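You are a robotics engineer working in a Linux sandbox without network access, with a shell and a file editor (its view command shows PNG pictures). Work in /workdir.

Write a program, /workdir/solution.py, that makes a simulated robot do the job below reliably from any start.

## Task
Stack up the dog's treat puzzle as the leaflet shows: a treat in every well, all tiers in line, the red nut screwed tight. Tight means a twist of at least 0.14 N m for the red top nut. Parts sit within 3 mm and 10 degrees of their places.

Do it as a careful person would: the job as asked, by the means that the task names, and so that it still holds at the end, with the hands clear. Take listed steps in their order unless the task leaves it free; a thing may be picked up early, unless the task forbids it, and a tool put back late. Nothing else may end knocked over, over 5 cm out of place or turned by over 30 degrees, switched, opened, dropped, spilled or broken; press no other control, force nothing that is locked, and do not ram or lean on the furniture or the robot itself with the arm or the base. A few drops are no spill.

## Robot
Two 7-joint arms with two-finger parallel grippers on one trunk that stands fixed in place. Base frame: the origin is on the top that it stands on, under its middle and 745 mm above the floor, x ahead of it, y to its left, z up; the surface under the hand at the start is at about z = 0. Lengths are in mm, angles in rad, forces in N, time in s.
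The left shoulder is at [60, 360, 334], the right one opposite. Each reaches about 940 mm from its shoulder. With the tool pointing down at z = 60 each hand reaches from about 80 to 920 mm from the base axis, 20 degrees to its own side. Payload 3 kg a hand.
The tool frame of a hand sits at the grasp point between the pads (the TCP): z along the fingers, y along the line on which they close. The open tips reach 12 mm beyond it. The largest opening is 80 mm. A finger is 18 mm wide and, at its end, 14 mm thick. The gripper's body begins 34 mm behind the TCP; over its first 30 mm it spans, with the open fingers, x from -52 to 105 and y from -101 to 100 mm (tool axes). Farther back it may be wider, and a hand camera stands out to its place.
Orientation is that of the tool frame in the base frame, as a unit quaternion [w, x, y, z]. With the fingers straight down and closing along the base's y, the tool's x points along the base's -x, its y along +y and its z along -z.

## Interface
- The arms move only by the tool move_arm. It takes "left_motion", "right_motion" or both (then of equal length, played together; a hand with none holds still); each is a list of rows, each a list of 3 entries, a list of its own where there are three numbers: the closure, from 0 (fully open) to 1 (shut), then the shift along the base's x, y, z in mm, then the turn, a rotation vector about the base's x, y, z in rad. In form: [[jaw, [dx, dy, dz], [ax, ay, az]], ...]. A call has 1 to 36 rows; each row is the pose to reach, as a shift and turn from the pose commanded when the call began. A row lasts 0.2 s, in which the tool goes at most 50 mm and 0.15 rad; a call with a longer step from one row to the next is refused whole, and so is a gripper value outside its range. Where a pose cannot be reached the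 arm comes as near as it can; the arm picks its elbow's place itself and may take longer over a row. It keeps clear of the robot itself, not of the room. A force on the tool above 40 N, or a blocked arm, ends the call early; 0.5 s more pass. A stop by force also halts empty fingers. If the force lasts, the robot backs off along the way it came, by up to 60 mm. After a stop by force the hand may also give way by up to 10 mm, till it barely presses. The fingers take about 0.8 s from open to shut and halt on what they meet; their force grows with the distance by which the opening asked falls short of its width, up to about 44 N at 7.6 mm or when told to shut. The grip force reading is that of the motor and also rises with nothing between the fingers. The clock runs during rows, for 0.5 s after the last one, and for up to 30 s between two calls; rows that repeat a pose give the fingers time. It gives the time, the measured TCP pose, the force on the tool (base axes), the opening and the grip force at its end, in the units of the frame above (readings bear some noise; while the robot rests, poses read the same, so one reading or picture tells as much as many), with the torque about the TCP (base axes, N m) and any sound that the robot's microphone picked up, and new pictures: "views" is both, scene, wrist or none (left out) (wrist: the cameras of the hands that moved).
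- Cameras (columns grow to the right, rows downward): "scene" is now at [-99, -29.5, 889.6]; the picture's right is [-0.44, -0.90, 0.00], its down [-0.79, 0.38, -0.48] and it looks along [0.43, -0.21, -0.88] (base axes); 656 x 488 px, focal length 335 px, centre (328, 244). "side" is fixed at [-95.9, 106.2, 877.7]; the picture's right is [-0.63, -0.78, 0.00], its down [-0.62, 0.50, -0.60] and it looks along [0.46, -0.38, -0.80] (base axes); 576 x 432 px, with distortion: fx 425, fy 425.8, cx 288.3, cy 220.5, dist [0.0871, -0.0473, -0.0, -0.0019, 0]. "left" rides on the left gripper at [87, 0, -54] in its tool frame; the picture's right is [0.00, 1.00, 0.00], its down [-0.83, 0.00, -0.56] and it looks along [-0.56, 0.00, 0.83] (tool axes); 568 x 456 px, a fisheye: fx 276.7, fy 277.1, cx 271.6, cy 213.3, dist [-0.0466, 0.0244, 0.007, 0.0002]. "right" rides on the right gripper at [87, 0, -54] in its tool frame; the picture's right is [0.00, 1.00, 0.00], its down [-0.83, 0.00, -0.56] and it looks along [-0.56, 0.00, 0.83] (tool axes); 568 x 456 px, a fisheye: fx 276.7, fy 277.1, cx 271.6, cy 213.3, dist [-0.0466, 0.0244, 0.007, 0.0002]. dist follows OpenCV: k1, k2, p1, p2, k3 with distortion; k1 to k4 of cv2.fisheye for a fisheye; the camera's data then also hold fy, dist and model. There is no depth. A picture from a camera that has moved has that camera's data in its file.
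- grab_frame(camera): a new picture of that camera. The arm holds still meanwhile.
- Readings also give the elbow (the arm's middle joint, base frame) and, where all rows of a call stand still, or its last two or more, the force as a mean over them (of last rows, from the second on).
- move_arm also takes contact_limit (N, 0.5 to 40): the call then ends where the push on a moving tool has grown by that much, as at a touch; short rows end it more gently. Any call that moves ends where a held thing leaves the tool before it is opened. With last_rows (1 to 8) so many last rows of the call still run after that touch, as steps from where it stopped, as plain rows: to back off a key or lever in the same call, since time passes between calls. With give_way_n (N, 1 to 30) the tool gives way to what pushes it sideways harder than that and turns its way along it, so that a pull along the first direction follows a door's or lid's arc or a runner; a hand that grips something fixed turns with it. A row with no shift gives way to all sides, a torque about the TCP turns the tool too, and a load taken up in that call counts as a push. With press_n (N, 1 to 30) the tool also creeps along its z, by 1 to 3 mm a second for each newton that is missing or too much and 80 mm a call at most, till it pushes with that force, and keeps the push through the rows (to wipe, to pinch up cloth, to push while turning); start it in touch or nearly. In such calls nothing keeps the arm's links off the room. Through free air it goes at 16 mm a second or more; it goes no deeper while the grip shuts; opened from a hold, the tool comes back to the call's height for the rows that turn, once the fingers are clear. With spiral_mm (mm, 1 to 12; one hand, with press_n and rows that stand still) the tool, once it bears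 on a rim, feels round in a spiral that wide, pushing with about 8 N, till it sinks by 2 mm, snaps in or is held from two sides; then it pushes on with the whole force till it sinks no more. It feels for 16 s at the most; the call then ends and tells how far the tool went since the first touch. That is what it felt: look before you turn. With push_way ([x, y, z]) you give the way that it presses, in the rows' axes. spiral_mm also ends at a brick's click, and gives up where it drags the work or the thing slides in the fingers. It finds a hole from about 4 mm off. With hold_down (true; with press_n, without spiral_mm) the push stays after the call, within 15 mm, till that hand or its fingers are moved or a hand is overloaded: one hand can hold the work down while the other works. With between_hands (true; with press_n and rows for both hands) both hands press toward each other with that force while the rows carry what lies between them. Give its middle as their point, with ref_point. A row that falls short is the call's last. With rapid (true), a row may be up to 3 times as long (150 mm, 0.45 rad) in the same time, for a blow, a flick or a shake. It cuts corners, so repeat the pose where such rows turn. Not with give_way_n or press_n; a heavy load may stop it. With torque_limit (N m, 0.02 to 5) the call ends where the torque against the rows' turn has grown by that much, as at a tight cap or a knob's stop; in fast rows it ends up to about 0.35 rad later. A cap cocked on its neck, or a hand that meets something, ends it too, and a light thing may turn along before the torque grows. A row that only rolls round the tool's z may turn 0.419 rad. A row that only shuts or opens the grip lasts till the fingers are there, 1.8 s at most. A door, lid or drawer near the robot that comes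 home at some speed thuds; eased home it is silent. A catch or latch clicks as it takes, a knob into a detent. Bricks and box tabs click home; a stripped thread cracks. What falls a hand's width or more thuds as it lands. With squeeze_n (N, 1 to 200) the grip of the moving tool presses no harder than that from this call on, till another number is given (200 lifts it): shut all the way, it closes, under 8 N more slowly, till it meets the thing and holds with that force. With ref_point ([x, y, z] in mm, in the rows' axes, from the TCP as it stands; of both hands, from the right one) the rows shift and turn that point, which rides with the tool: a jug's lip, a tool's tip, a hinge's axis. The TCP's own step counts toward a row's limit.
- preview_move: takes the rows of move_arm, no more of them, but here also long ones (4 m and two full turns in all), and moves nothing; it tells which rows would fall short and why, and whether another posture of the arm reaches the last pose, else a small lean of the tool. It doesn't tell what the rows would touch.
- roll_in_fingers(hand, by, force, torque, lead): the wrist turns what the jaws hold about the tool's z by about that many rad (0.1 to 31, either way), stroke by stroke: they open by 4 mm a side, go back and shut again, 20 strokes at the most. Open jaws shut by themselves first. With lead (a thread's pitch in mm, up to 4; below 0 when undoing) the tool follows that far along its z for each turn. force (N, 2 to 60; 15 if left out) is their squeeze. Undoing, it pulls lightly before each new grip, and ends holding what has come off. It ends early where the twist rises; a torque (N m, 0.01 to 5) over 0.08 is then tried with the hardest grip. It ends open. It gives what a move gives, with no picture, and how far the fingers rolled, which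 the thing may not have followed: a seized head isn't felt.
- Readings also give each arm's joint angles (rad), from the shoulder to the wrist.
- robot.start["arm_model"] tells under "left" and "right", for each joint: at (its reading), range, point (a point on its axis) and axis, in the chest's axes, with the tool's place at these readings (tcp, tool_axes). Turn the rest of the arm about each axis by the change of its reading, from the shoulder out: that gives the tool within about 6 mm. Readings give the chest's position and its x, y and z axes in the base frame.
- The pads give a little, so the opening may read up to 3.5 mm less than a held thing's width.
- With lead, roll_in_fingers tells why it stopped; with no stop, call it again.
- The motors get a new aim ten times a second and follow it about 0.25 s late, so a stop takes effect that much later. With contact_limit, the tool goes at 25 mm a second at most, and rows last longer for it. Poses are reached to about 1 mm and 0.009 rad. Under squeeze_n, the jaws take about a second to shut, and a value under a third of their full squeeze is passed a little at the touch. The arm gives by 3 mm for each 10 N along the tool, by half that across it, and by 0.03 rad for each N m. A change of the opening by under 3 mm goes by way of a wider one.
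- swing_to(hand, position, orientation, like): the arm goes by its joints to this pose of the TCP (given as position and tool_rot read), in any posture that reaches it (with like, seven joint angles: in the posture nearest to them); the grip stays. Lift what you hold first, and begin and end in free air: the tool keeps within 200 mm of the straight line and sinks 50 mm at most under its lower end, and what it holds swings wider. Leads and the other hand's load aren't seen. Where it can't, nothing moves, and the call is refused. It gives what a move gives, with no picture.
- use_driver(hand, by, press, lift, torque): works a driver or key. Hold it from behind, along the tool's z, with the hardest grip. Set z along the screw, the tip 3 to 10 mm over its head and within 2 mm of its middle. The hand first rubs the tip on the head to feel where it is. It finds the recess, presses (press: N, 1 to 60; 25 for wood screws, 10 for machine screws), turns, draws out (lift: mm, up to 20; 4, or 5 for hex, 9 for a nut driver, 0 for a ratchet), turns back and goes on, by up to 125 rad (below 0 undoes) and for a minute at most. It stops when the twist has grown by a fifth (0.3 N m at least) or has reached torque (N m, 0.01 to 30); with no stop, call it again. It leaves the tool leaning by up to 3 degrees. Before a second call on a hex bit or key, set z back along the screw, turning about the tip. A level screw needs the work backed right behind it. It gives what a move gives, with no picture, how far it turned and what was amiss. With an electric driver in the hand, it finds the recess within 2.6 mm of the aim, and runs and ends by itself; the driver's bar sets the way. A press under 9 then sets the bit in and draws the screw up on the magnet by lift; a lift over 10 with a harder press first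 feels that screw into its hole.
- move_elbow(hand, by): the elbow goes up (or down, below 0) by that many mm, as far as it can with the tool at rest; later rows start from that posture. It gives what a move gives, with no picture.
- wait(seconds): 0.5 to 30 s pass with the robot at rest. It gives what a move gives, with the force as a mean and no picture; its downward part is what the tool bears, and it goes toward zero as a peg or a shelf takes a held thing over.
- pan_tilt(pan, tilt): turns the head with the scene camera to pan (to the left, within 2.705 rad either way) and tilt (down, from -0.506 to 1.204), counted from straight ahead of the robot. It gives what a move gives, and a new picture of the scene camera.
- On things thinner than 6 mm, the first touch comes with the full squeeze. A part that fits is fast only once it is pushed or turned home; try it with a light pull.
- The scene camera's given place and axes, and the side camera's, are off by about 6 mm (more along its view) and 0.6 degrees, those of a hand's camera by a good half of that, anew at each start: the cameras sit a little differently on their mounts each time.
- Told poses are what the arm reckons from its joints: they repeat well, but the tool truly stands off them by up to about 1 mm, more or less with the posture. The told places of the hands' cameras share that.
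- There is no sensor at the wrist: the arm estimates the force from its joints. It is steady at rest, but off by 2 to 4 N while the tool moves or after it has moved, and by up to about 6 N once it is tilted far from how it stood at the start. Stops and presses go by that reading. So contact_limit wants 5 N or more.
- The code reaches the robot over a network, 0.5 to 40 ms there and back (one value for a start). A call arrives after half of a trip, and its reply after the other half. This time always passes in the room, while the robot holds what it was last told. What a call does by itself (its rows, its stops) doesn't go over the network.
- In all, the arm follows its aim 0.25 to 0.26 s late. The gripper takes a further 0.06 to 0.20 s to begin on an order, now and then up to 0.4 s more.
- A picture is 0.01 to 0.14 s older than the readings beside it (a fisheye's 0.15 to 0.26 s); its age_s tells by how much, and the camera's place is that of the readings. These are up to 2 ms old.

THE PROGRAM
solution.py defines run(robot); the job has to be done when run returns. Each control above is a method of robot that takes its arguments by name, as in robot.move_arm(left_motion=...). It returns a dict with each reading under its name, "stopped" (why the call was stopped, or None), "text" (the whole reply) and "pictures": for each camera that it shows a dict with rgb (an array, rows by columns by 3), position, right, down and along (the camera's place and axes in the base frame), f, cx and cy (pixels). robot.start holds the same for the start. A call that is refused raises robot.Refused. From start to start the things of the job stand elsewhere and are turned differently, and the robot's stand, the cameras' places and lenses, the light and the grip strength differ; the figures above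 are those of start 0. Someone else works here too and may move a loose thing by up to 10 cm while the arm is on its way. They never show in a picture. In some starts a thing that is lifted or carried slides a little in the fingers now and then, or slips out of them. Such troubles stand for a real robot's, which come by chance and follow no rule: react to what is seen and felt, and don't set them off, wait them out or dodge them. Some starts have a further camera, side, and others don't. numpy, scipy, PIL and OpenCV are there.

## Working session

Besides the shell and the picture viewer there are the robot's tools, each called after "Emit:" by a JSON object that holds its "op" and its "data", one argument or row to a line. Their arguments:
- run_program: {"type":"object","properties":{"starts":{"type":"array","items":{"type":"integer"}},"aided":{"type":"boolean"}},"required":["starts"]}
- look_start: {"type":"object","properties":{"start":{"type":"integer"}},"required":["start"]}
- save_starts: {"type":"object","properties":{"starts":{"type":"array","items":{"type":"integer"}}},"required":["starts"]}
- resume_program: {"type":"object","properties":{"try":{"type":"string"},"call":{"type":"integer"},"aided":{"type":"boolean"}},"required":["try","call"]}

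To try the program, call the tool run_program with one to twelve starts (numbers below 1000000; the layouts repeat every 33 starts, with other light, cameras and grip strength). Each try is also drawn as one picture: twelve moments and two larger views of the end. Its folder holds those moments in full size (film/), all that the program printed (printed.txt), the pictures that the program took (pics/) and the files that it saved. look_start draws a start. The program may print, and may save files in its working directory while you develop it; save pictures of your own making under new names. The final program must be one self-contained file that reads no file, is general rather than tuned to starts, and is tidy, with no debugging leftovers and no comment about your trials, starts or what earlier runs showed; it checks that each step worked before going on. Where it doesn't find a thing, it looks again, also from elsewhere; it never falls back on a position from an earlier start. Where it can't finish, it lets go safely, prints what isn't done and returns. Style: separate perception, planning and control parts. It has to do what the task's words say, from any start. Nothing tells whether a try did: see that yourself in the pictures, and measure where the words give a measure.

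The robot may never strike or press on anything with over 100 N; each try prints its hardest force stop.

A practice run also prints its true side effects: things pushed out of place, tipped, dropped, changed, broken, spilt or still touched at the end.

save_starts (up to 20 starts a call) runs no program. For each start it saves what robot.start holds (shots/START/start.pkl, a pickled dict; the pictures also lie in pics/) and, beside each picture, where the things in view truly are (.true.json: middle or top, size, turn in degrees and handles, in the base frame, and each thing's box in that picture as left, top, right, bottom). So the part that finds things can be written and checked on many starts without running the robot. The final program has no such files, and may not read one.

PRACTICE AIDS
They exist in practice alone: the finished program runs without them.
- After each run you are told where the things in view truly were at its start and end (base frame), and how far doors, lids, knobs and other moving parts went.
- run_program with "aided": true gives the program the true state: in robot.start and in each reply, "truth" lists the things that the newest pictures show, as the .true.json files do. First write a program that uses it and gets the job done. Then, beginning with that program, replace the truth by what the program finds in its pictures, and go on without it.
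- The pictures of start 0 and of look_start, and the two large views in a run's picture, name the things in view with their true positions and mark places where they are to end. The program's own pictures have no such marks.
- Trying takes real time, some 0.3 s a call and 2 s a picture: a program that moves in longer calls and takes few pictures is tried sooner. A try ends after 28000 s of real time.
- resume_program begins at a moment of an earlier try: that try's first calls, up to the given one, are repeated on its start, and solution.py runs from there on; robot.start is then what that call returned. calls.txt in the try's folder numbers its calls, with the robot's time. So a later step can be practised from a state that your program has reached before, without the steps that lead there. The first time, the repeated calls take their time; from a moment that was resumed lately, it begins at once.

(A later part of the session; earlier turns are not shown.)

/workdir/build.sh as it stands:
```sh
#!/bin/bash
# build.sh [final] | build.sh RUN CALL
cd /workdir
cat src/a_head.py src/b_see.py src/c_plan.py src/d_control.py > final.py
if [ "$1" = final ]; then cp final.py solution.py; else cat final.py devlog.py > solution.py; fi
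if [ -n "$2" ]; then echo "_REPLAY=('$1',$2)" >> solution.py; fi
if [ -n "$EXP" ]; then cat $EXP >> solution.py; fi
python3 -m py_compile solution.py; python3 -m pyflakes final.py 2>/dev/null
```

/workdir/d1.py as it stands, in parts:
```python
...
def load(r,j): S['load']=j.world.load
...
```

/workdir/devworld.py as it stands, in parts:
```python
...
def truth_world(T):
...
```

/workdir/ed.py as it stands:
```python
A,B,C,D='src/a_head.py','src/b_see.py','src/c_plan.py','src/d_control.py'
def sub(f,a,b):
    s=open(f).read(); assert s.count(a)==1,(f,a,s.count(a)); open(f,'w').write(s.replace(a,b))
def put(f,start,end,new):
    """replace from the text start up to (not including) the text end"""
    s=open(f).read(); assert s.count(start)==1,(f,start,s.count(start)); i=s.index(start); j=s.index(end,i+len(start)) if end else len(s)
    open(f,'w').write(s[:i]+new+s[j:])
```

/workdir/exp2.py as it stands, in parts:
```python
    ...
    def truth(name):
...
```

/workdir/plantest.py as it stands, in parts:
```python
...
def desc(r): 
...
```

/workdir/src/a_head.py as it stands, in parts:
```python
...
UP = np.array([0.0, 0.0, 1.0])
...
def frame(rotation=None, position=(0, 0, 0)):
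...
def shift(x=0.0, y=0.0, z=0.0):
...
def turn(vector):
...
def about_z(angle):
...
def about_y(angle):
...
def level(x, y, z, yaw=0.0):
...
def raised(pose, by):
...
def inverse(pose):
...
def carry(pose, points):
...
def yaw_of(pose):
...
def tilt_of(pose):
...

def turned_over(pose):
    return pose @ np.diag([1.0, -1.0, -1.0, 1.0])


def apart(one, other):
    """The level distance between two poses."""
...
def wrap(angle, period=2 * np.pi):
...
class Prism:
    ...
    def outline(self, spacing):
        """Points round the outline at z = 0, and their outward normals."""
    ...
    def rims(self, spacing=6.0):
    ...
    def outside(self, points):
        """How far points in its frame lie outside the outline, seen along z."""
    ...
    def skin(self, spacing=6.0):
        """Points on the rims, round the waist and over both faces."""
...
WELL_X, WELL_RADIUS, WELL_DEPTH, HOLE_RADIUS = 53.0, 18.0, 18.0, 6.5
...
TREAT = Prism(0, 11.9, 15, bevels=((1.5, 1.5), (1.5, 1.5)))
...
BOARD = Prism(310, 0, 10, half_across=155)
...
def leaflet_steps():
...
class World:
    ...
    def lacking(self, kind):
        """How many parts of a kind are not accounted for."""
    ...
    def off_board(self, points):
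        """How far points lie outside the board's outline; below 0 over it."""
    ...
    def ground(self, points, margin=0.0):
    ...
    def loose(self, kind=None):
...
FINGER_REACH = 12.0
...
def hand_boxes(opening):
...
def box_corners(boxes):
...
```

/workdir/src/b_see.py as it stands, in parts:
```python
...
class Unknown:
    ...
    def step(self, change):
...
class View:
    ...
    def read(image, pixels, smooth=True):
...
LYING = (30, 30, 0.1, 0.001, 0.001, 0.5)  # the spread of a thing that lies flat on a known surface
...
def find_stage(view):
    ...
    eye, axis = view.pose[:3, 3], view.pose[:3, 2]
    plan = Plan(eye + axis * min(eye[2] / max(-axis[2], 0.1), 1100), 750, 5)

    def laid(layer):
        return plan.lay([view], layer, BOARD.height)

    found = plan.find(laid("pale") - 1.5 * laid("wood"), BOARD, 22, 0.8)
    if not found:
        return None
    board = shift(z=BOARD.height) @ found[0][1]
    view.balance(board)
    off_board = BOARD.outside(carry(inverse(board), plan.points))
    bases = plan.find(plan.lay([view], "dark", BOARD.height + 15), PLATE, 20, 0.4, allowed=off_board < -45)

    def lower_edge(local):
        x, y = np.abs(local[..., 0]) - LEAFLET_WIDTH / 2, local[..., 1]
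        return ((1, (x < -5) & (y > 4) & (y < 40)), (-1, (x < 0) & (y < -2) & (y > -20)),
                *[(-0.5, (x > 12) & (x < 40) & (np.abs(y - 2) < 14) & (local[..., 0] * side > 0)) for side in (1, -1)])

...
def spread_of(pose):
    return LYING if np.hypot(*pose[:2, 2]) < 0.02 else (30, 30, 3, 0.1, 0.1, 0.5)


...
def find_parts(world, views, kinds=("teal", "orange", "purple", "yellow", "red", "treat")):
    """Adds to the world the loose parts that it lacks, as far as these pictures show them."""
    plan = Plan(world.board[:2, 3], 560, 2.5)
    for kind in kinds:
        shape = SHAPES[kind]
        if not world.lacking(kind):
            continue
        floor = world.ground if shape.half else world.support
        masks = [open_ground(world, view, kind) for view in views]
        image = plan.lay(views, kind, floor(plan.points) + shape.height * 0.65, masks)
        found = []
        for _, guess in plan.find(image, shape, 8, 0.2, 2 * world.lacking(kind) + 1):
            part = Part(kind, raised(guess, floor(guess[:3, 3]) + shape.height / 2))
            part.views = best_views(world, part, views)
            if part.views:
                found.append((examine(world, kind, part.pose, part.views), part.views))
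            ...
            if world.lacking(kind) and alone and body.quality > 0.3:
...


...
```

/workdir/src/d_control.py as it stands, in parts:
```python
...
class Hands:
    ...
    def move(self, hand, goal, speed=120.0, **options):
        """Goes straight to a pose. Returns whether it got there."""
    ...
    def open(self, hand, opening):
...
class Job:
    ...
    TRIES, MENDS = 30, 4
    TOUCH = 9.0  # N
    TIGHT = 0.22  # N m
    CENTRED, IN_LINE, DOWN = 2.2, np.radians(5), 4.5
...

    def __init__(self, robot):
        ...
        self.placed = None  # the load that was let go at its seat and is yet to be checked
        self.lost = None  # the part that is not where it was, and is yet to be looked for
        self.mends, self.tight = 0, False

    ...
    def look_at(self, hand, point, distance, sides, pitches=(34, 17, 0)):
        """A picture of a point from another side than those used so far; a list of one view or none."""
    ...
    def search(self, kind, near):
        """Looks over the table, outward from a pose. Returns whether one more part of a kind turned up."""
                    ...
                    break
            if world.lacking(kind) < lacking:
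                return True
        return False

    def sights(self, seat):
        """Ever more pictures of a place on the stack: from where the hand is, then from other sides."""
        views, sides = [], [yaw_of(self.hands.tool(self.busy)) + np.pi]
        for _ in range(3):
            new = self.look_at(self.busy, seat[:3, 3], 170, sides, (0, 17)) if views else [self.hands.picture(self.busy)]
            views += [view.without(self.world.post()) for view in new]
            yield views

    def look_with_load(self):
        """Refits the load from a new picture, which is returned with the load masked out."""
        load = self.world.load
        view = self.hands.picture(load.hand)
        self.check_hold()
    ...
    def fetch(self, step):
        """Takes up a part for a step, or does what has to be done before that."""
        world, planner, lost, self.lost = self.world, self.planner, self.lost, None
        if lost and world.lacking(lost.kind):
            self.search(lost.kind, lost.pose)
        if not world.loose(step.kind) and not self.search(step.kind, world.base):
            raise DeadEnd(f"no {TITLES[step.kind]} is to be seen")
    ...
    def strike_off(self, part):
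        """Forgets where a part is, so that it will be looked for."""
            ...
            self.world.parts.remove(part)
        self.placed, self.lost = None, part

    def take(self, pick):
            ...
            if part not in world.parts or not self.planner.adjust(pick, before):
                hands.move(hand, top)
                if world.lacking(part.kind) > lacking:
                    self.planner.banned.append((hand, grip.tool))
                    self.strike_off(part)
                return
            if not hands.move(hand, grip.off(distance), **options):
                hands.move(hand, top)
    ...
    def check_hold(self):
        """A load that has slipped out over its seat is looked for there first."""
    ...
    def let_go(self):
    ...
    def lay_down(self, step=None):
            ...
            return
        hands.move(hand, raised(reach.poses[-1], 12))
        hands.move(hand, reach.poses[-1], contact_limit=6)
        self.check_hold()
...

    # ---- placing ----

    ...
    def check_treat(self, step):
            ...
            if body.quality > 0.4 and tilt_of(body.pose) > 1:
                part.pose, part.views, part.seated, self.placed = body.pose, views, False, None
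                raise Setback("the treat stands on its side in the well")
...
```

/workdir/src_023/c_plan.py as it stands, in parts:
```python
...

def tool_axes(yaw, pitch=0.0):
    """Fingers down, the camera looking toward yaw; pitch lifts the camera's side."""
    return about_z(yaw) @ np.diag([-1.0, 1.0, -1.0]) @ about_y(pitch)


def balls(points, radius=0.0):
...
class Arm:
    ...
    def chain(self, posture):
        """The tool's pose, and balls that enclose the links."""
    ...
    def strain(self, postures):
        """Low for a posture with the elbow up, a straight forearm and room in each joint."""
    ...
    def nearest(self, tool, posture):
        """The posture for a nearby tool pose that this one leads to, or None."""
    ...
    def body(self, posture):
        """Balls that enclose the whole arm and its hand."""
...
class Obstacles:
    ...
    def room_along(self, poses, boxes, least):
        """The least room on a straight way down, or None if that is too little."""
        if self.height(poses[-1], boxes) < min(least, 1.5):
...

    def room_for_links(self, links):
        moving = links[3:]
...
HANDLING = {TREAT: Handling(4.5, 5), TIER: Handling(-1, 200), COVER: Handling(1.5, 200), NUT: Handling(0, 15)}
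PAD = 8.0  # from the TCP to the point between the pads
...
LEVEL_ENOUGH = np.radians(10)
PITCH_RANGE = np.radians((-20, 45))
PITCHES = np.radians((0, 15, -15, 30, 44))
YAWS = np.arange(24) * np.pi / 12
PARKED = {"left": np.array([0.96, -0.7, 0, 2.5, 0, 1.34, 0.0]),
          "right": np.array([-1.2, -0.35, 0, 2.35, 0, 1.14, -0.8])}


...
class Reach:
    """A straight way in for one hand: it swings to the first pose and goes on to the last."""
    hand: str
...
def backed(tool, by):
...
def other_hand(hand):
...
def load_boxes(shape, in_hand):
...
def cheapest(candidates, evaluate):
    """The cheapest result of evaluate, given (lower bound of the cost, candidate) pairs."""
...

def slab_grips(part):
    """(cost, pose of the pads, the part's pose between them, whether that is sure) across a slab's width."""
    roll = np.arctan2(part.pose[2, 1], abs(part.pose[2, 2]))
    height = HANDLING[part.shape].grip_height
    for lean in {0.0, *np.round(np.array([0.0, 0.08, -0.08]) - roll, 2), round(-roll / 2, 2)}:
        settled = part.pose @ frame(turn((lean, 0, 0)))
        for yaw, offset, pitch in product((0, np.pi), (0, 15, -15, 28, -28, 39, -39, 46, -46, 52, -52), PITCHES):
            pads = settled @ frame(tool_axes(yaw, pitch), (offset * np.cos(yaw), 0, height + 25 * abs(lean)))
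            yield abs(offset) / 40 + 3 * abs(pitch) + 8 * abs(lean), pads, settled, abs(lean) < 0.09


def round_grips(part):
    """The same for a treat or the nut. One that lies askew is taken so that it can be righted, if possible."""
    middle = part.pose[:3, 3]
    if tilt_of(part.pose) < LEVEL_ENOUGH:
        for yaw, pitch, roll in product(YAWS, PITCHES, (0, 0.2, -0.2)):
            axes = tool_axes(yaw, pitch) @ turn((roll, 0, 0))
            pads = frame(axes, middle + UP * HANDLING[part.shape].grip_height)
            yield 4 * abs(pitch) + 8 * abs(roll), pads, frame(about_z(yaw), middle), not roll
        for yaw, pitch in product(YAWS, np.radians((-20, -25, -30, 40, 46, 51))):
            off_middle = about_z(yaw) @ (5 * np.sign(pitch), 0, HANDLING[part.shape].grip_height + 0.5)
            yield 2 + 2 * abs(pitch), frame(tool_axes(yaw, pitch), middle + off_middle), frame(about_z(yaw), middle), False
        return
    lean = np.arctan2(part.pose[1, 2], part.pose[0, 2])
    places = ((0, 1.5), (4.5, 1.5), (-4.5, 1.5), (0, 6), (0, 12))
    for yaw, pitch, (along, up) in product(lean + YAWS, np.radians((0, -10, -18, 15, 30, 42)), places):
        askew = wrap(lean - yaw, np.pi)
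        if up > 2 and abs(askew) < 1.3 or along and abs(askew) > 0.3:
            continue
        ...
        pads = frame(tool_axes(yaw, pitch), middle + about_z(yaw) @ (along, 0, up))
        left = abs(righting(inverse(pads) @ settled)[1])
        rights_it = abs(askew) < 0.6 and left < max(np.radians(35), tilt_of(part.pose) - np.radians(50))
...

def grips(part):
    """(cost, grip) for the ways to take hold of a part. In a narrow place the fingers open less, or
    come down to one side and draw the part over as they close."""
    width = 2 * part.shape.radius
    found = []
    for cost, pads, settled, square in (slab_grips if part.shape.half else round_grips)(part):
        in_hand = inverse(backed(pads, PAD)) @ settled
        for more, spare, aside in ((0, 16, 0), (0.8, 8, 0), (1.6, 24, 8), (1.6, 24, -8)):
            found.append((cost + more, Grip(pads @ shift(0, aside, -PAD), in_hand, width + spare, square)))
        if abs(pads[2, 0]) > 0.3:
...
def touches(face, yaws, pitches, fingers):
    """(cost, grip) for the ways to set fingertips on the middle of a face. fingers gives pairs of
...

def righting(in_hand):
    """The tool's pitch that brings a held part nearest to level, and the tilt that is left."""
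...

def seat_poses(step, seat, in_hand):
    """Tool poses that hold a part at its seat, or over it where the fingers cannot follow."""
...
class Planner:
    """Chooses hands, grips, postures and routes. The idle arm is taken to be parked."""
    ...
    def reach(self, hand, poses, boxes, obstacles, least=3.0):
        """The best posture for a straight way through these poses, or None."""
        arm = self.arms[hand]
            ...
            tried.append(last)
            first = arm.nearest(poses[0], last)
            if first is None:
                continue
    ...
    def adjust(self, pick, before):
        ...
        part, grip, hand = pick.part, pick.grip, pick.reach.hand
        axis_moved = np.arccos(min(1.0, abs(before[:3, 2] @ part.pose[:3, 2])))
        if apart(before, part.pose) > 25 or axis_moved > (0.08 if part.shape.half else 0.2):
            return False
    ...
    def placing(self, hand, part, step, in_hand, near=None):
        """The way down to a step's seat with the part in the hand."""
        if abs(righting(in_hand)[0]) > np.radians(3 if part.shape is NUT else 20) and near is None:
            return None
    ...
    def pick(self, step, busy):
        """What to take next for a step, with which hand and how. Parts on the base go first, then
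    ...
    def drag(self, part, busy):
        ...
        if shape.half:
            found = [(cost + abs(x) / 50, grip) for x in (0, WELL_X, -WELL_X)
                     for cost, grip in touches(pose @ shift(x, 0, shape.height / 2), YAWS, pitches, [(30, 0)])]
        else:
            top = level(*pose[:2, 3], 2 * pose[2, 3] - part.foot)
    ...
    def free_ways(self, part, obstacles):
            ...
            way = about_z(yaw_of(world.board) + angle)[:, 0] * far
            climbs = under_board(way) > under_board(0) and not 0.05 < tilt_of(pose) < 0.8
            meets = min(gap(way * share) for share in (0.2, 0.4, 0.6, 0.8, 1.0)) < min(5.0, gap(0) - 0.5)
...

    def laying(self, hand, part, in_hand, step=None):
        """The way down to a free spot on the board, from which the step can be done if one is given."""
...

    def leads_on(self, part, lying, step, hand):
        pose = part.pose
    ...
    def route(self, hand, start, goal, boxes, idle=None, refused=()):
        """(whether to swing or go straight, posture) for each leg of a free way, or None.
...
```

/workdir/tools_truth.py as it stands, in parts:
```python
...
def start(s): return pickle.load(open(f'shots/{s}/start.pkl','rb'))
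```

```bash
cd /workdir && cat > e.py <<'EOF'
from ed import *
sub(A,'''def turned_over(pose):''','''def slope_of(pose):
    """The tilt, whichever face is up."""
    return min(tilt_of(pose), np.pi - tilt_of(pose))


def turned_over(pose):''')
sub(B,'return LYING if np.hypot(*pose[:2, 2]) < 0.02 else','return LYING if slope_of(pose) < 0.02 else')

# planner
sub(C,'''def tool_axes(yaw, pitch=0.0):
    """Fingers down, the camera looking toward yaw; pitch lifts the camera's side."""
    return about_z(yaw) @ np.diag([-1.0, 1.0, -1.0]) @ about_y(pitch)
''','''def tool_axes(yaw, pitch=0.0):
    """Fingers down, the camera looking toward yaw; pitch lifts the camera's side."""
    return about_z(yaw) @ np.diag([-1.0, 1.0, -1.0]) @ about_y(pitch)
''')
put(C,'''        """The least room on a straight way down, or None if that is too little."""''','''    def room_for_links''','''        """The least room on a way down, or None if that is too little."""
        if self.height(poses[-1], boxes) < min(least, 1.5):
            return None
        if len(poses) == 2:
            poses = [poses[0] * (1 - share) + poses[1] * share for share in (0.0, 0.3, 0.55, 0.8, 1.0)]
        room = self.PLENTY
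        for pose in poses[::-1]:
            room = min(room, self.room(pose, boxes))
            if room < least:
                return None
        return room

''')
sub(C,'''    """A straight way in for one hand: it swings to the first pose and goes on to the last."""''','''    """A way in for one hand: it swings to the first pose, and goes straight on through the others."""''')
put(C,'def slab_grips(part):','def round_grips(part):','''def slab_grips(part):
    """(cost, pose of the pads, the part's pose between them, whether that is sure) across a slab's width,
    or across its thickness if it lies on its side. One that is upside down is best taken by its end."""
    shape = part.shape
    for quarters in range(4):
        rolled = frame(turn((quarters * np.pi / 2, 0, 0)))
        face = part.pose @ rolled
        roll = np.arctan2(face[2, 1], face[2, 2])
        leans = {0.0, *np.round(np.array([0.0, 0.08, -0.08]) - roll, 2), round(-roll / 2, 2)} if abs(roll) < 1 else ()
        for lean, yaw, offset, pitch in product(leans, (0, np.pi), SLAB_OFFSETS, PITCHES):
            settled = face @ frame(turn((lean, 0, 0)))
            tips = (FINGER_REACH - PAD) * np.cos(pitch) + 9 * abs(np.sin(pitch))
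            height = 12 if quarters % 2 else max(HANDLING[shape].grip_height, tips + 2.2 - shape.height / 2)
            pads = settled @ frame(tool_axes(yaw, pitch), (offset * np.cos(yaw), 0, height + 25 * abs(lean)))
            cost = abs(offset) / 40 + 3 * abs(pitch)
            if quarters == 2:
                cost = 2 + 6 * (PITCHES.max() - pitch) if offset > END_OFFSET and pitch > 0.5 else cost + 7
            yield cost + 8 * abs(lean), pads, settled @ rolled.T, abs(lean) < 0.09 and not quarters


''')
sub(C,'''YAWS = np.arange(24) * np.pi / 12
''','''YAWS = np.arange(24) * np.pi / 12
SLAB_OFFSETS = (0, 15, -15, 28, -28, 39, -39, 46, -46, 52, -52)  # of the pads from a slab's middle
END_OFFSET = 43  # beyond it, a slab's end can swing through under the palm
''')
sub(C,'''        askew = wrap(lean - yaw, np.pi)
        if up > 2''','''        askew = wrap(lean - yaw, np.pi) * (slope_of(part.pose) > LEVEL_ENOUGH)
        if up > 2''')
sub(C,'left = abs(righting(inverse(pads) @ settled)[1])','left = abs(righting(part.shape, inverse(pads) @ settled)[1])')
sub(C,'''    width = 2 * part.shape.radius
    found = []
''','''    found = []
''')
sub(C,'''        in_hand = inverse(backed(pads, PAD)) @ settled
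''','''        in_hand = inverse(backed(pads, PAD)) @ settled
        width = part.shape.height if on_edge(part.shape, in_hand) else 2 * part.shape.radius
''')
put(C,'def righting(in_hand):','def seat_poses','''def on_edge(shape, in_hand):
    """Whether it is a slab that is held across its thickness."""
    return shape.half and abs(in_hand[1, 2]) > 0.7


def righting(shape, in_hand):
    """The tool's pitch that brings a held part nearest to level, and the tilt that is left."""
    if shape.half:
        needed = wrap(np.arctan2(in_hand[2, 0], in_hand[0, 0]), np.pi)
    else:
        needed = np.arctan2(in_hand[0, 2], -in_hand[2, 2])
    pitch = np.clip(needed, *PITCH_RANGE)
    return pitch, needed - pitch


def way_down(shape, in_hand, spot, yaw):
    """Tool poses that set a held part down on a spot. A slab on edge is leant so that it settles top up."""
    lean = 0.6 * np.sign(in_hand[1, 2]) * bool(on_edge(shape, in_hand))
    tool = frame(turn(about_z(yaw)[:, 0] * lean) @ tool_axes(yaw, righting(shape, in_hand)[0]))
    corners = carry(tool, box_corners(hand_boxes(2 * shape.radius + 12)))
    held = tool @ in_hand
    lowest = min(carry(held, shape.rims())[:, 2].min(), corners[..., 2].min() - 1.5)
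    tool[:3, 3] = spot - (held[0, 3], held[1, 3], lowest - 0.5)
    return [raised(tool, 45), tool]


def way_over(shape, in_hand, spot, yaw):
    """Tool poses that turn over a slab held by its end. Its far end is set down past the upright, and
    it pivots between the pads as they come down along an arc, which widens so that it cannot jam."""
    pads, end, steep = carry(inverse(in_hand), PAD * UP), shape.half + shape.radius, np.radians(70)
    lever = np.array([-abs(pads[0]) - end, 0, pads[2] + shape.height / 2])
    first = (0, steep, righting(shape, in_hand)[0] + steep - np.pi)
    arc = []
    for wider, rise, pitch in np.linspace(first, (10, 0.05, -0.15), 9):
        point = spot + about_z(yaw) @ (about_y(rise) @ lever + (end - wider, 0, 0.5))
        arc.append(backed(frame(tool_axes(yaw, pitch), point), PAD))
    return [raised(arc[0], 30), *arc]


''')
sub(C,'"""The best posture for a straight way through these poses, or None."""','"""The best posture for a way through these poses, or None."""')
put(C,'''            first = arm.nearest(poses[0], last)
''','''        return None

    # ---- looking''','''            back = [last]
            for pose in poses[-2::-1]:
                back.append(arm.nearest(pose, back[-1]))
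                if back[-1] is None:
                    break
            else:
                link_room = min(obstacles.room_for_links(arm.chain(posture)[1]) for posture in back)
                if link_room > 2:
                    tightness = 0.25 * max(0, least + 7 - room) + 0.04 * max(0, 35 - link_room)
                    return Reach(hand, poses, back[-1], arm.strain(np.array(back)).max() + tightness)
''')
sub(C,'''        axis_moved = np.arccos(min(1.0, abs(before[:3, 2] @ part.pose[:3, 2])))
''','''        axis_moved = (slope_of if part.shape is TREAT else tilt_of)(inverse(before) @ part.pose)
''')
sub(C,'if abs(righting(in_hand)[0]) > np.radians(3','if abs(righting(part.shape, in_hand)[0]) > np.radians(3')
sub(C,'''            found = [(cost + abs(x) / 50, grip) for x in (0, WELL_X, -WELL_X)
                     for cost, grip in touches(pose @ shift(x, 0, shape.height / 2), YAWS, pitches, [(30, 0)])]
''','''            top = (pose if pose[2, 2] > 0 else turned_over(pose)) @ shift(z=shape.height / 2)
            found = [(cost + abs(x) / 50, grip) for x in (0, WELL_X, -WELL_X)
                     for cost, grip in touches(top @ shift(x), YAWS, pitches, [(30, 0)])]
''')
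sub(C,'not 0.05 < tilt_of(pose) < 0.8','not 0.05 < slope_of(pose) < 0.8')
put(C,'''    def laying(self, hand, part, in_hand, step=None):''','''    def leads_on''','''    def free_spots(self, shape, obstacles):
        """Level poses on the board where a part would lie free, the best first."""
        world, spots = self.world, []
        for x, y in product(np.arange(-280, 281, 20), np.arange(-130, 131, 20)):
            middle = carry(world.board, (x, y, 0))
            near = obstacles.balls[np.linalg.norm(obstacles.balls[:, :2] - middle[:2], axis=1) < 260]
            near = near[near[:, 2] - near[:, 3] < 150]
            for yaw in YAWS[:12:2] if shape.half else (0.0,):
                spot = level(*middle, yaw)
                gap = (shape.outside(carry(inverse(spot), near[:, :3])) - near[:, 3]).min(initial=60)
                inset = -world.off_board(carry(spot, shape.outline(12)[0])).max()
                if gap > 14 and inset > (3 if shape.half else 25):
                    spots.append((0.06 * max(0, 50 - gap) + apart(spot, world.base) / 400, spot))
        return [spot for _, spot in sorted(spots, key=lambda pair: pair[0])]

    def laying(self, hand, part, in_hand, step=None):
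        """The way down to a free spot on the board, from which the step can be done if one is given.
        A slab that is upside down is turned over on the way, if it is held by its end."""
        shape, obstacles = part.shape, self.obstacles(hand, part)
        boxes, spots = hand_boxes(2 * shape.radius + 12), self.free_spots(shape, obstacles)
        by_its_end = shape.half and in_hand[0, 3] > 0 and abs(carry(inverse(in_hand), PAD * UP)[0]) > END_OFFSET
        choices = [(way_over, spot) for spot in spots[:300] if by_its_end and in_hand[2, 2] > 0.3]
        for way, spot in choices + [(way_down, spot) for spot in spots[:60]]:
            yaws = (yaw_of(spot), yaw_of(spot) + np.pi) if shape.half else YAWS[::2]
            reach = cheapest([(0.0, way(shape, in_hand, spot[:3, 3], yaw)) for yaw in yaws],
                             lambda poses: self.reach(hand, poses, boxes, obstacles, least=5))
            if reach and reach.cost < 4 and (step is None or self.leads_on(part, spot, step, hand)):
                return reach
        return None

    def still_free(self, reach, load):
        """Whether a way down to a spot on the board has stayed free, for the hand and its load."""
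        boxes = np.vstack([hand_boxes(2 * load.part.shape.radius + 12), load_boxes(load.part.shape, load.in_hand)])
        return self.obstacles(reach.hand).room(reach.poses[1], boxes) > 2

''')

# control
sub(D,'''        self.lost = None  # the part that is not where it was, and is yet to be looked for''','''        self.doubted = None  # the part that does not lie as was thought, and is yet to be looked for''')
put(D,'''            if world.lacking(kind) < lacking:
                return True
''','''    def sights(self, seat):''','''            if world.lacking(kind) < lacking:
                self.study(world.loose(kind)[-1])
            if world.lacking(kind) < lacking:
                return True
        return False

    def study(self, part):
        """Finds a part anew in pictures from three sides, which tell how it lies if it has tumbled."""
        sides, views = [], []
        for hand in (self.busy, other_hand(self.busy)):
            for _ in range(3 - len(views)):
                views += self.look_at(hand, part.pose[:3, 3], 200, sides)
        self.world.parts.remove(part)
        find_parts(self.world, views + part.views[:1])

''')
put(D,'''        world, planner, lost, self.lost =''','''        if not world.loose(step.kind) and not''','''        world, planner, doubted, self.doubted = self.world, self.planner, self.doubted, None
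        if doubted in world.parts:
            self.study(doubted)
        if doubted and world.lacking(doubted.kind):
            self.search(doubted.kind, doubted.pose)
''')
sub(D,'self.placed, self.lost = None, part','self.placed, self.doubted = None, part')
sub(D,'''                hands.move(hand, top)
                if world.lacking(part.kind) > lacking:
                    self.planner.banned.append((hand, grip.tool))
                    self.strike_off(part)
                return
''','''                hands.move(hand, top)
                if world.lacking(part.kind) > lacking:
                    self.planner.banned.append((hand, grip.tool))
                self.doubted = part
                return
''')
put(D,'''        hands.move(hand, raised(reach.poses[-1], 12))
''','''    # ---- placing ----''','''        touch, *arc = reach.poses[1:]
        hands.move(hand, raised(touch, 12))
        hands.move(hand, touch, contact_limit=6)
        for pose in arc:
            hands.move(hand, pose, speed=40, squeeze_n=self.SLACK_GRIP)
        self.check_hold()
        held = hands.tool(hand) @ self.let_go().in_hand
        part.pose = level(*held[:2, 3], BOARD.height + part.shape.height / 2, yaw_of(held))
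        self.world.parts.append(part)
        if tilt_of(held) > 0.5:
            self.doubted = part
        hands.move(hand, raised(reach.poses[-1], 45))

''')
sub(D,'    TOUCH = 9.0  # N\n','    TOUCH, SLACK_GRIP = 9.0, 8.0  # N\n')
sub(D,'part.pose, part.views, part.seated, self.placed = body.pose, views, False, None','part.pose, part.views, part.seated, self.placed = body.pose, views, False, None')
EOF
python3 e.py && ./build.sh && cat devworld.py dbgplan.py t_slab.py
```

```text
(no output)
```

```bash
cd /workdir && cat devworld.py dbgplan.py t_slab.py; ls runs | tail -30; which pyflakes; python3 -m pyflakes --version
```

```text
# builds a World from a truth list (development only)
def kind_of(t):
    n=t['name']
    for k in ('treat','teal','orange','purple','yellow','red'):
        if k in n.split(): return k
def truth_world(T):
    g=lambda n:[t for t in T if t['name']==n][0]
    b=g('white toy board'); board=level(*b['centre'][:2],10,np.radians(b['yaw']))
    b=g('puzzle base'); base=level(*b['centre'][:2],10,np.radians(b['yaw']))
    b=g('puzzle leaflet'); leaf=level(*b['centre'][:2],0,np.radians(b['yaw']))@shift(y=-96.5)
    w=World(board,base,leaf)
    for t in T:
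        k=kind_of(t)
        if not k: continue
        sh=SHAPES[k]; c=np.array(t['centre'],float); tl=np.radians(t['tilt']); yw=np.radians(t['yaw'])
        if t['tilt']<2: P=level(c[0],c[1],float(w.ground(c,2))+sh.height/2 if c[2]<45 else c[2],yw)
        else:
            best=None
            for a in np.arange(0,2*np.pi,.05):
                R=turn(tl*np.array([np.cos(a),np.sin(a),0])); R=R@about_z(yw); R=about_z(yw-yaw_of(R))@R
                Q=frame(R,c); pts=carry(Q,sh.skin(3)); e=pts[:,2]-w.ground(pts)
                sc=abs(e.min())+abs(pts[:,2].min()-t['foot_top_z'][0])*.5
                if best is None or sc<best[0]: best=(sc,Q)
            P=best[1]
        w.parts.append(Part(k,P))
    return w
def why_pick(P,part):
    GS=[g for c,g in grips(part)][::3]
    for hand in HANDS:
        obs=P.obstacles(hand,part); arm=P.arms[hand]; R=[]
        for g in GS:
            T=g.tool; bx=hand_boxes(g.opening); R.append([min(obs.room(backed(T,z),bx) for z in (0,17,38,60,85)),obs.height(T,bx),0,-99,np.degrees(np.arcsin(T[2,0])),np.degrees(yaw_of(T)),g.opening])
            if R[-1][0]>-6 and R[-1][1]>0:
                Q=arm.postures(T); R[-1][3]=max([obs.room_for_links(arm.chain(q)[1]) for q in Q[::15]],default=-99); R[-1][2]=len(arm.postures(backed(T,85)))
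        R=np.array(R); k=np.argsort(-np.minimum(np.minimum(R[:,0],R[:,3]),R[:,1]+2))[0]
        if R[k,3]==-99: k=np.argmax(np.minimum(R[:,0],R[:,1]+2))
        T=GS[k].tool; bx=hand_boxes(GS[k].opening); w=min(((obs.room(backed(T,z),bx[i:i+1]),i,z) for z in (0,17,38,60,85) for i in range(len(bx))))
        L=carry(inverse(backed(T,w[2])),obs.balls[:,:3]); d=np.linalg.norm(np.maximum(np.maximum(bx[w[1],0]-L,L-bx[w[1],1]),0),axis=1)-obs.balls[:,3]
        print('  ',hand[0],part.kind,part.pose[:3,3],round(np.degrees(tilt_of(part.pose))),R[k],'box',w[1],'z',w[2],obs.balls[d.argmin()])
import sys
args=sys.argv[1:]; sys.argv=['x']
exec(open('plantest.py').read().split("if __name__")[0])
w=truth_world(truth(0)); P=Planner(start(0),w); S=leaflet_steps(); w.parts=[]
for s in S[:8]:
    if s.kind!='treat': w.parts.append(Part(s.kind,w.seat(s),True))
rng=np.random.default_rng(int(args[0])); kind=args[1]; t0=time.time(); sh=SHAPES[kind]; step=[s for s in S if s.kind==kind][-1]; n=0
def low(pose):
    skin=carry(pose,sh.skin(3)); return shift(z=-(skin[:,2]-w.ground(skin)).min())@pose
while time.time()-t0<float(args[2]):
    xy=carry(w.board,(rng.uniform(-330,330),rng.uniform(-255,150),0)); pose=low(level(*xy[:2],0,rng.uniform(0,np.pi)))
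    if sh.half and pose[2,3]>sh.height/2+5 and w.off_board(xy)>-5: continue
    part=Part(kind,pose); o=P.obstacles('left'); b=np.vstack([o.balls[len(P.arms['left'].body(PARKED['left'])):]]); b=b[b[:,2]-b[:,3]<35]
    if (cdist(carry(pose,sh.skin()),b[:,:3])-b[:,3]).min()<4 or w.off_base(part)<0: continue
    n+=1; w.parts.append(part); t=time.time(); pk=P.pick(step,'left')
    if pk is None:
        d=P.drag(part,'left'); print(xy[:2],f'{np.degrees(yaw_of(pose)):.0f}','drag '+desc(d.reach)+f' {d.way[:2]}' if d else 'NONE',f'{time.time()-t:.0f}s',flush=True)
    w.parts.remove(part)
print(n,'tried')
020_start4
020_start7
021_start1
021_start3
021_start4
021_start5
022_start13
022_start14
022_start15
022_start18
022_start2
022_start31
022_start7
022_start8
023_start1
023_start13
023_start19
023_start3
023_start4
023_start5
023_start6
023_start8
024_start0
024_start12
024_start16
024_start20
024_start21
024_start23
024_start25
024_start9which: no pyflakes in (/usr/local/sbin:/usr/local/bin:/usr/sbin:/usr/bin:/sbin:/bin)
python3.13: No module named pyflakes
```

```bash
cd /workdir && cat > e.py <<'EOF'
from ed import *
sub(D,'''                if world.lacking(part.kind) > lacking:
                    self.planner.banned.append((hand, grip.tool))
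                self.doubted = part
''','''                if world.lacking(part.kind) > lacking or part in world.parts and tilt_of(part.pose) > 0.05:
                    self.planner.banned.append((hand, grip.tool))
                    self.doubted = part
''')
EOF
python3 e.py && ./build.sh && cat > t_flip.py <<'EOF'
import sys
args=sys.argv[1:]; sys.argv=['x']
exec(open('plantest.py').read().split("if __name__")[0])
for s in eval(args[0]):
  for kind,roll in eval(args[1]):
    w=truth_world(truth(s)); P=Planner(start(s),w); part=w.loose(kind)[0]; t0=time.time()
    if len(args)>2: w.parts=[p for p in w.parts if p is part or p.kind in('red','yellow')]
    pose=part.pose@frame(turn((np.radians(roll),0,0))); skin=carry(pose,part.shape.skin(3)); part.pose=shift(z=-(skin[:,2]-w.ground(skin)).min())@pose
    step=[x for x in leaflet_steps() if x.kind==kind][0]; out=[]
    for k in range(3):
        pk=P.pick(step,'left')
        if not pk: out.append('NOPICK'); break
        G=pk.grip.in_hand; h=pk.reach.hand; w.parts.remove(part); la=P.laying(h,part,G,step) or P.laying(h,part,G)
        out.append(f'pick {desc(pk.reach)} x{carry(inverse(G),PAD*UP)[0]:.0f} o{pk.grip.opening:.0f}')
        if not la: out.append('NOLAY'); break
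        bx=np.vstack([hand_boxes(54),load_boxes(part.shape,G)]); rt=P.route(h,pk.reach.posture,la.posture,bx)
        ob=P.obstacles(h); hb=hand_boxes(66)
        out.append(f'{"FLIP" if len(la.poses)>2 else "lay"} {desc(la)} route {rt and len(rt)} tilt {np.degrees(tilt_of(la.poses[1]@G)):.0f} low {carry(la.poses[1]@G,part.shape.rims(2))[:,2].min():.1f} h {min(ob.height(p,hb) for p in la.poses):.1f}')
        H=la.poses[-1]@G
        if len(la.poses)>2 or tilt_of(H)<1.2: break
        part.pose=H; w.parts.append(part)
    print(s,kind,roll,*out,f'{time.time()-t0:.0f}s',flush=True)
EOF
export OMP_NUM_THREADS=1; timeout 500 python3 t_flip.py 'range(0,8)' "[('teal',180),('yellow',180)]" > p0.txt 2>&1 & timeout 500 python3 t_flip.py 'range(0,5)' "[('orange',90),('yellow',-90),('red',180)]" > p1.txt 2>&1; wait; cat p0.txt p1.txt
```

```text
python3.13: can't open file '/workdir/t_flip.py': [Errno 2] No such file or directory
python3.13: can't open file '/workdir/t_flip.py': [Errno 2] No such file or directory
```

```bash
cd /workdir && sed -i 's/; python3 -m pyflakes final.py 2>\/dev\/null//' build.sh && ./build.sh && cat > t_flip.py <<'EOF'
import sys
args=sys.argv[1:]; sys.argv=['x']
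exec(open('plantest.py').read().split("if __name__")[0])
for s in eval(args[0]):
  for kind,roll in eval(args[1]):
    w=truth_world(truth(s)); P=Planner(start(s),w); part=w.loose(kind)[0]; t0=time.time()
    if len(args)>2: w.parts=[p for p in w.parts if p is part or p.kind in('red','yellow')]
    pose=part.pose@frame(turn((np.radians(roll),0,0))); skin=carry(pose,part.shape.skin(3)); part.pose=shift(z=-(skin[:,2]-w.ground(skin)).min())@pose
    step=[x for x in leaflet_steps() if x.kind==kind][0]; out=[]
    for k in range(3):
        pk=P.pick(step,'left')
        if not pk: out.append('NOPICK'); break
        G=pk.grip.in_hand; h=pk.reach.hand; w.parts.remove(part); la=P.laying(h,part,G,step) or P.laying(h,part,G)
        out.append(f'pick {desc(pk.reach)} x{carry(inverse(G),PAD*UP)[0]:.0f} o{pk.grip.opening:.0f}')
        if not la: out.append('NOLAY'); break
        bx=np.vstack([hand_boxes(54),load_boxes(part.shape,G)]); rt=P.route(h,pk.reach.posture,la.posture,bx)
        ob=P.obstacles(h); hb=hand_boxes(66)
        out.append(f'{"FLIP" if len(la.poses)>2 else "lay"} {desc(la)} route {rt and len(rt)} tilt {np.degrees(tilt_of(la.poses[1]@G)):.0f} low {carry(la.poses[1]@G,part.shape.rims(2))[:,2].min():.1f} h {min(ob.height(p,hb) for p in la.poses):.1f}')
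        H=la.poses[-1]@G
        if len(la.poses)>2 or tilt_of(H)<1.2: break
        part.pose=H; w.parts.append(part)
    print(s,kind,roll,*out,f'{time.time()-t0:.0f}s',flush=True)
EOF
export OMP_NUM_THREADS=1; timeout 500 python3 t_flip.py 'range(0,8)' "[('teal',180),('yellow',180)]" > p0.txt 2>&1 & timeout 500 python3 t_flip.py 'range(0,5)' "[('orange',90),('yellow',-90),('red',180)]" > p1.txt 2>&1; wait; cat p0.txt p1.txt
```

```text
0 teal 180 pick r p38 r1 c1.5 x-46 o70 FLIP r p-9 r0 c0.1 route 4 tilt 70 low 10.5 h 12.2 2s
0 yellow 180 pick r p30 r0 c0.2 x-46 o70 FLIP r p-9 r0 c0.5 route 3 tilt 70 low 10.5 h 5.3 2s
1 teal 180 pick r p46 r-5 c1.1 x-46 o70 FLIP r p-9 r0 c1.0 route 4 tilt 70 low 10.5 h 10.9 2s
1 yellow 180 pick r p30 r-0 c0.2 x52 o70 FLIP r p-9 r0 c3.0 route 4 tilt 70 low 10.5 h 5.6 5s
2 teal 180 pick r p30 r0 c1.3 x-46 o70 FLIP r p-9 r0 c0.8 route 4 tilt 70 low 10.5 h 13.3 2s
2 yellow 180 pick r p43 r-5 c1.4 x52 o70 FLIP r p-9 r0 c0.3 route 3 tilt 70 low 10.5 h 2.0 2s
3 teal 180 pick r p38 r2 c1.5 x46 o70 FLIP r p-9 r0 c2.8 route 4 tilt 70 low 10.5 h 12.2 5s
3 yellow 180 pick r p30 r0 c1.1 x-46 o70 FLIP r p-9 r0 c3.5 route 4 tilt 70 low 10.5 h 5.3 11s
4 teal 180 pick r p32 r4 c0.1 x52 o70 FLIP r p-9 r0 c0.3 route 3 tilt 70 low 10.5 h 12.6 3s
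4 yellow 180 pick r p30 r0 c1.3 x-46 o70 FLIP r p-9 r0 c1.2 route 3 tilt 70 low 10.5 h 5.3 2s
5 teal 180 pick r p25 r-3 c0.3 x-46 o70 FLIP r p-9 r0 c1.9 route 4 tilt 70 low 10.5 h 13.3 3s
5 yellow 180 pick r p50 r4 c1.0 x-46 o70 FLIP r p-9 r0 c1.7 route 4 tilt 70 low 10.5 h 4.2 2s
6 teal 180 pick r p0 r-5 c0.2 x-0 o62 lay r p0 r0 c0.0 route 1 tilt 180 low 10.5 h 8.5 pick r p30 r-0 c0.1 x52 o70 FLIP r p-9 r0 c2.0 route 2 tilt 70 low 10.5 h 13.6 2s
6 yellow 180 pick r p30 r0 c1.3 x-46 o70 FLIP r p-9 r0 c0.5 route 3 tilt 70 low 10.5 h 5.3 2s
7 teal 180 pick r p30 r0 c0.1 x-52 o70 FLIP r p-9 r0 c0.1 route 3 tilt 70 low 10.5 h 13.6 2s
7 yellow 180 pick r p30 r0 c2.5 x-52 o62 FLIP r p-9 r0 c0.1 route 2 tilt 70 low 10.5 h 5.6 2s
0 orange 90 pick l p0 r-0 c0.0 x-0 o38 lay l p0 r-34 c1.4 route 1 tilt 56 low 10.5 h 8.8 9s
0 yellow -90 pick l p0 r0 c0.0 x0 o30 lay l p0 r-34 c1.9 route 1 tilt 56 low 10.5 h 6.5 6s
0 red 180 pick l p0 r0 c0.0 x0 o51 lay l p45 r0 c1.4 route 1 tilt 135 low 10.4 h 12.4 pick l p-18 r0 c0.2 x-0 o51 lay l p45 r0 c1.6 route 1 tilt 72 low 10.3 h 11.7 pick l p-18 r0 c0.2 x-0 o51 lay l p45 r0 c0.1 route 2 tilt 9 low 10.5 h 5.8 20s
1 orange 90 pick l p0 r-0 c0.4 x-0 o38 lay l p0 r-34 c1.1 route 1 tilt 56 low 10.5 h 8.8 14s
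1 yellow -90 pick r p0 r0 c0.0 x0 o30 lay r p0 r34 c1.2 route 1 tilt 56 low 10.5 h 6.5 5s
1 red 180 pick r p15 r0 c0.2 x-0 o51 lay r p-20 r0 c0.4 route 2 tilt 138 low 10.5 h 14.8 pick l p-10 r0 c0.6 x-1 o51 lay l p45 r0 c1.3 route 3 tilt 83 low 10.5 h 10.6 pick l p-10 r0 c0.4 x-1 o51 lay l p45 r0 c1.4 route 3 tilt 28 low 10.5 h 10.3 15s
2 orange 90 pick l p0 r-0 c0.0 x-0 o38 lay l p0 r-34 c1.4 route 1 tilt 56 low 10.5 h 8.8 9s
2 yellow -90 pick r p0 r11 c0.1 x0 o30 lay r p0 r-34 c2.3 route 3 tilt 56 low 10.5 h 6.5 6s
2 red 180 pick l p-18 r0 c0.2 x-0 o51 lay l p45 r0 c2.3 route 3 tilt 117 low 10.4 h 12.4 pick l p-10 r0 c0.0 x-1 o51 lay l p45 r0 c2.3 route 1 tilt 62 low 10.4 h 12.6 6s
3 orange 90 pick l p0 r-0 c0.0 x-0 o38 lay l p-0 r-34 c3.5 route 2 tilt 56 low 10.5 h 8.8 8s
3 yellow -90 pick r p0 r0 c0.0 x0 o30 lay r p0 r-34 c0.0 route 1 tilt 56 low 10.5 h 6.5 4s
3 red 180 pick l p0 r0 c0.0 x0 o51 lay l p-20 r0 c0.3 route 1 tilt 160 low 10.5 h 11.6 pick l p0 r0 c0.0 x-0 o51 lay l p-20 r0 c0.3 route 2 tilt 140 low 10.5 h 14.8 pick l p0 r0 c0.0 x-0 o51 lay l p-20 r0 c0.3 route 2 tilt 120 low 10.5 h 15.7 20s
4 orange 90 pick l p0 r0 c0.1 x-0 o38 lay l p0 r34 c1.7 route 2 tilt 56 low 10.5 h 8.8 12s
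4 yellow -90 pick r p0 r0 c0.0 x0 o30 lay r p-0 r-34 c1.8 route 1 tilt 56 low 10.5 h 6.5 5s
4 red 180 pick l p0 r0 c0.0 x0 o51 lay l p-20 r0 c0.3 route 1 tilt 160 low 10.5 h 11.6 pick l p0 r0 c0.0 x0 o51 lay l p-20 r0 c0.3 route 2 tilt 140 low 10.5 h 14.8 pick l p0 r0 c0.0 x1 o51 lay l p-20 r0 c0.3 route 2 tilt 120 low 10.5 h 15.7 28s
```

```bash
cd /workdir && cat > e.py <<'EOF'
from ed import *
sub(C,'PITCH_RANGE = np.radians((-20, 45))','PITCH_RANGE = np.radians((-28, 48))')
put(C,'''    lean = np.arctan2(part.pose[1, 2], part.pose[0, 2])
''','''def grips(part):''','''    lean, tilt = np.arctan2(part.pose[1, 2], part.pose[0, 2]), tilt_of(part.pose)
    places = ((0, 1.5), (4.5, 1.5), (-4.5, 1.5), (0, 6), (0, 12))
    for yaw, pitch, (along, up) in product(lean + YAWS, np.radians((0, -10, -18, -27, 15, 30, 42, 47)), places):
        askew = wrap(lean - yaw, np.pi) * (slope_of(part.pose) > LEVEL_ENOUGH)
        if up > 2 and abs(askew) < 1.3 or along and abs(askew) > 0.3:
            continue
        settled = frame(about_z(-askew * (abs(askew) < 0.6)) @ part.pose[:3, :3], middle)
        pads = frame(tool_axes(yaw, pitch), middle + about_z(yaw) @ (along, 0, up))
        left = abs(righting(part.shape, inverse(pads) @ settled)[1])
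        rights_it = abs(askew) < 0.6 and left < max(np.radians(35), tilt - np.radians(50))
        cost = 4 * (left - max(0, tilt - np.pi / 2)) + 5 * abs(askew) if rights_it else 7 + abs(np.sin(2 * askew))
        yield cost + abs(pitch) + (abs(along) + up) / 5, pads, settled, False


''')
EOF
python3 e.py && ./build.sh; export OMP_NUM_THREADS=1; timeout 500 python3 t_flip.py 'range(0,8)' "[('red',180)]" > p0.txt 2>&1 & timeout 500 python3 t_flip.py 'range(0,6)' "[('red',90),('treat',90)]" > p1.txt 2>&1; wait; cat p0.txt p1.txt | sed 's/route [0-9] //g; s/low [0-9.]* //g'
```

```text
0 red 180 pick l p-27 r0 c0.2 x0 o51 lay l p48 r0 c0.1 tilt 105 h 10.9 pick l p-18 r0 c0.2 x0 o51 lay l p48 r0 c0.1 tilt 39 h 11.2 11s
1 red 180 pick r p30 r0 c0.2 x-0 o51 lay r p-28 r0 c1.1 tilt 98 h 12.2 pick l p-10 r0 c1.9 x-0 o51 lay l p48 r0 c1.6 tilt 40 h 11.7 11s
2 red 180 pick l p-18 r0 c0.2 x-0 o51 lay l p48 r0 c2.3 tilt 114 h 12.0 pick l p-10 r0 c0.0 x-1 o51 lay l p48 r0 c2.2 tilt 56 h 12.5 3s
3 red 180 pick l p-27 r0 c0.4 x-0 o51 lay l p48 r0 c0.5 tilt 105 h 11.1 pick l p-10 r0 c0.5 x1 o51 lay l p48 r0 c0.3 tilt 47 h 12.2 7s
4 red 180 pick l p-27 r0 c0.1 x-0 o51 lay l p48 r0 c1.5 tilt 105 h 11.1 pick l p-10 r0 c0.4 x1 o51 lay l p48 r0 c1.3 tilt 47 h 12.2 13s
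5 red 180 pick l p-27 r0 c0.3 x-0 o51 lay l p48 r0 c3.9 tilt 105 h 11.1 pick l p-10 r0 c0.0 x1 o51 lay l p48 r0 c3.7 tilt 47 h 12.2 7s
6 red 180 pick l p-27 r0 c0.2 x0 o51 lay l p48 r0 c3.0 tilt 105 h 11.1 pick l p-10 r0 c0.0 x-1 o51 lay l p48 r0 c2.7 tilt 47 h 12.2 7s
7 red 180 pick l p-27 r0 c0.0 x0 o51 lay l p48 r0 c3.3 tilt 105 h 11.1 pick l p-18 r0 c0.1 x-1 o51 lay l p48 r0 c3.3 tilt 39 h 11.3 11s
0 red 90 pick l p-18 r0 c0.3 x0 o51 lay l p48 r0 c0.1 tilt 24 h 9.0 2s
0 treat 90 pick l p-15 r0 c0.7 x0 o40 lay l p-15 r0 c0.1 tilt 0 h 6.3 1s
1 red 90 pick r p30 r0 c0.3 x-0 o51 lay r p-28 r0 c1.7 tilt 8 h 7.1 2s
1 treat 90 pick l p0 r0 c0.0 x0 o40 lay l p0 r0 c0.0 tilt 0 h 8.5 0s
2 red 90 pick l p-18 r0 c0.2 x0 o51 lay l p-28 r0 c0.2 tilt 90 h 11.5 pick l p-18 r0 c0.2 x0 o51 lay l p48 r0 c2.6 tilt 24 h 9.1 5s
2 treat 90 pick l p15 r0 c1.4 x0 o40 lay l p15 r0 c0.1 tilt 0 h 6.3 1s
3 red 90 pick l p0 r0 c0.1 x0 o51 lay l p-28 r0 c0.4 tilt 62 h 14.4 4s
3 treat 90 pick l p0 r0 c0.0 x0 o40 lay l p0 r0 c0.0 tilt 0 h 8.5 0s
4 red 90 pick l p-18 r0 c0.7 x0 o51 lay l p48 r0 c2.0 tilt 24 h 9.0 2s
4 treat 90 pick l p0 r0 c0.0 x0 o40 lay l p0 r0 c0.0 tilt 0 h 8.5 0s
5 red 90 pick l p0 r0 c0.0 x0 o51 lay l p48 r0 c2.6 tilt 90 h 9.4 pick l p30 r0 c0.2 x1 o51 lay l p-28 r0 c0.1 tilt 32 h 12.2 7s
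5 treat 90 pick l p-15 r0 c1.0 x-0 o40 lay l p-15 r0 c0.1 tilt 0 h 6.3 1s
```

```bash
cd /workdir && cat devsee.py; ls runs | tr '\n' ' '; df -h . | tail -1
```

```text
from lg import *
def qpose(p,q): return frame(Rotation.from_quat([*q[1:],q[0]]).as_matrix(),p)
def mkview(e,cams):
    c=e['cam']; st=e['state']
    return View(e['pic'],cams[c]) if c=='scene' else View(e['pic'],cams[c],qpose(st[c+'_position'],st[c+'_tool_rot']),st[c+'_opening'])
def draw(view,bodies,scale=2,box=None,layer=None):
    im=view.rgb[...,::-1] if layer is None else cv2.cvtColor((np.clip(view.layer(layer),0,1)*255).astype(np.uint8),cv2.COLOR_GRAY2BGR)
    im=cv2.resize(np.where(view.clear[...,None]>0,im,im//2),None,fx=scale,fy=scale,interpolation=cv2.INTER_CUBIC)
    for b in bodies:
        for shape,place,layer in b.pieces:
            for name,P,t,o in prism_edges(shape,b.pose@place,view.pose[:3,3],layer,3):
                for u in (view.project(P)+.5)*scale-.5:
                    if 0<=u[0]<im.shape[1] and 0<=u[1]<im.shape[0]: cv2.circle(im,tuple((u*16).astype(int).tolist()),10,(0,255,0),-1,cv2.LINE_AA,4)
    if box is not None:
        c,r=box; u=(view.project(c)*scale).astype(int); im=cv2.getRectSubPix(im,(2*r,2*r),tuple(map(float,u)))
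    return im
002_start1 004_start0 005_start0 006_start0 007_start0 008_start0 009_start0 010_start0 011_start0 012_start0 013_start26 013_start5 014_start1 014_start16 014_start20 014_start21 014_start22 014_start29 014_start3 014_start32 014_start6 014_start9 015_start1 015_start11 015_start4 015_start7 016_start4 017_start4 018_start4 019_start10 019_start11 019_start31 019_start4 020_start19 020_start31 020_start4 020_start7 021_start1 021_start3 021_start4 021_start5 022_start13 022_start14 022_start15 022_start18 022_start2 022_start31 022_start7 022_start8 023_start1 023_start13 023_start19 023_start3 023_start4 023_start5 023_start6 023_start8 024_start0 024_start12 024_start16 024_start20 024_start21 024_start23 024_start25 024_start9 /dev/vda        252G  3.6G   78G   5% /
```

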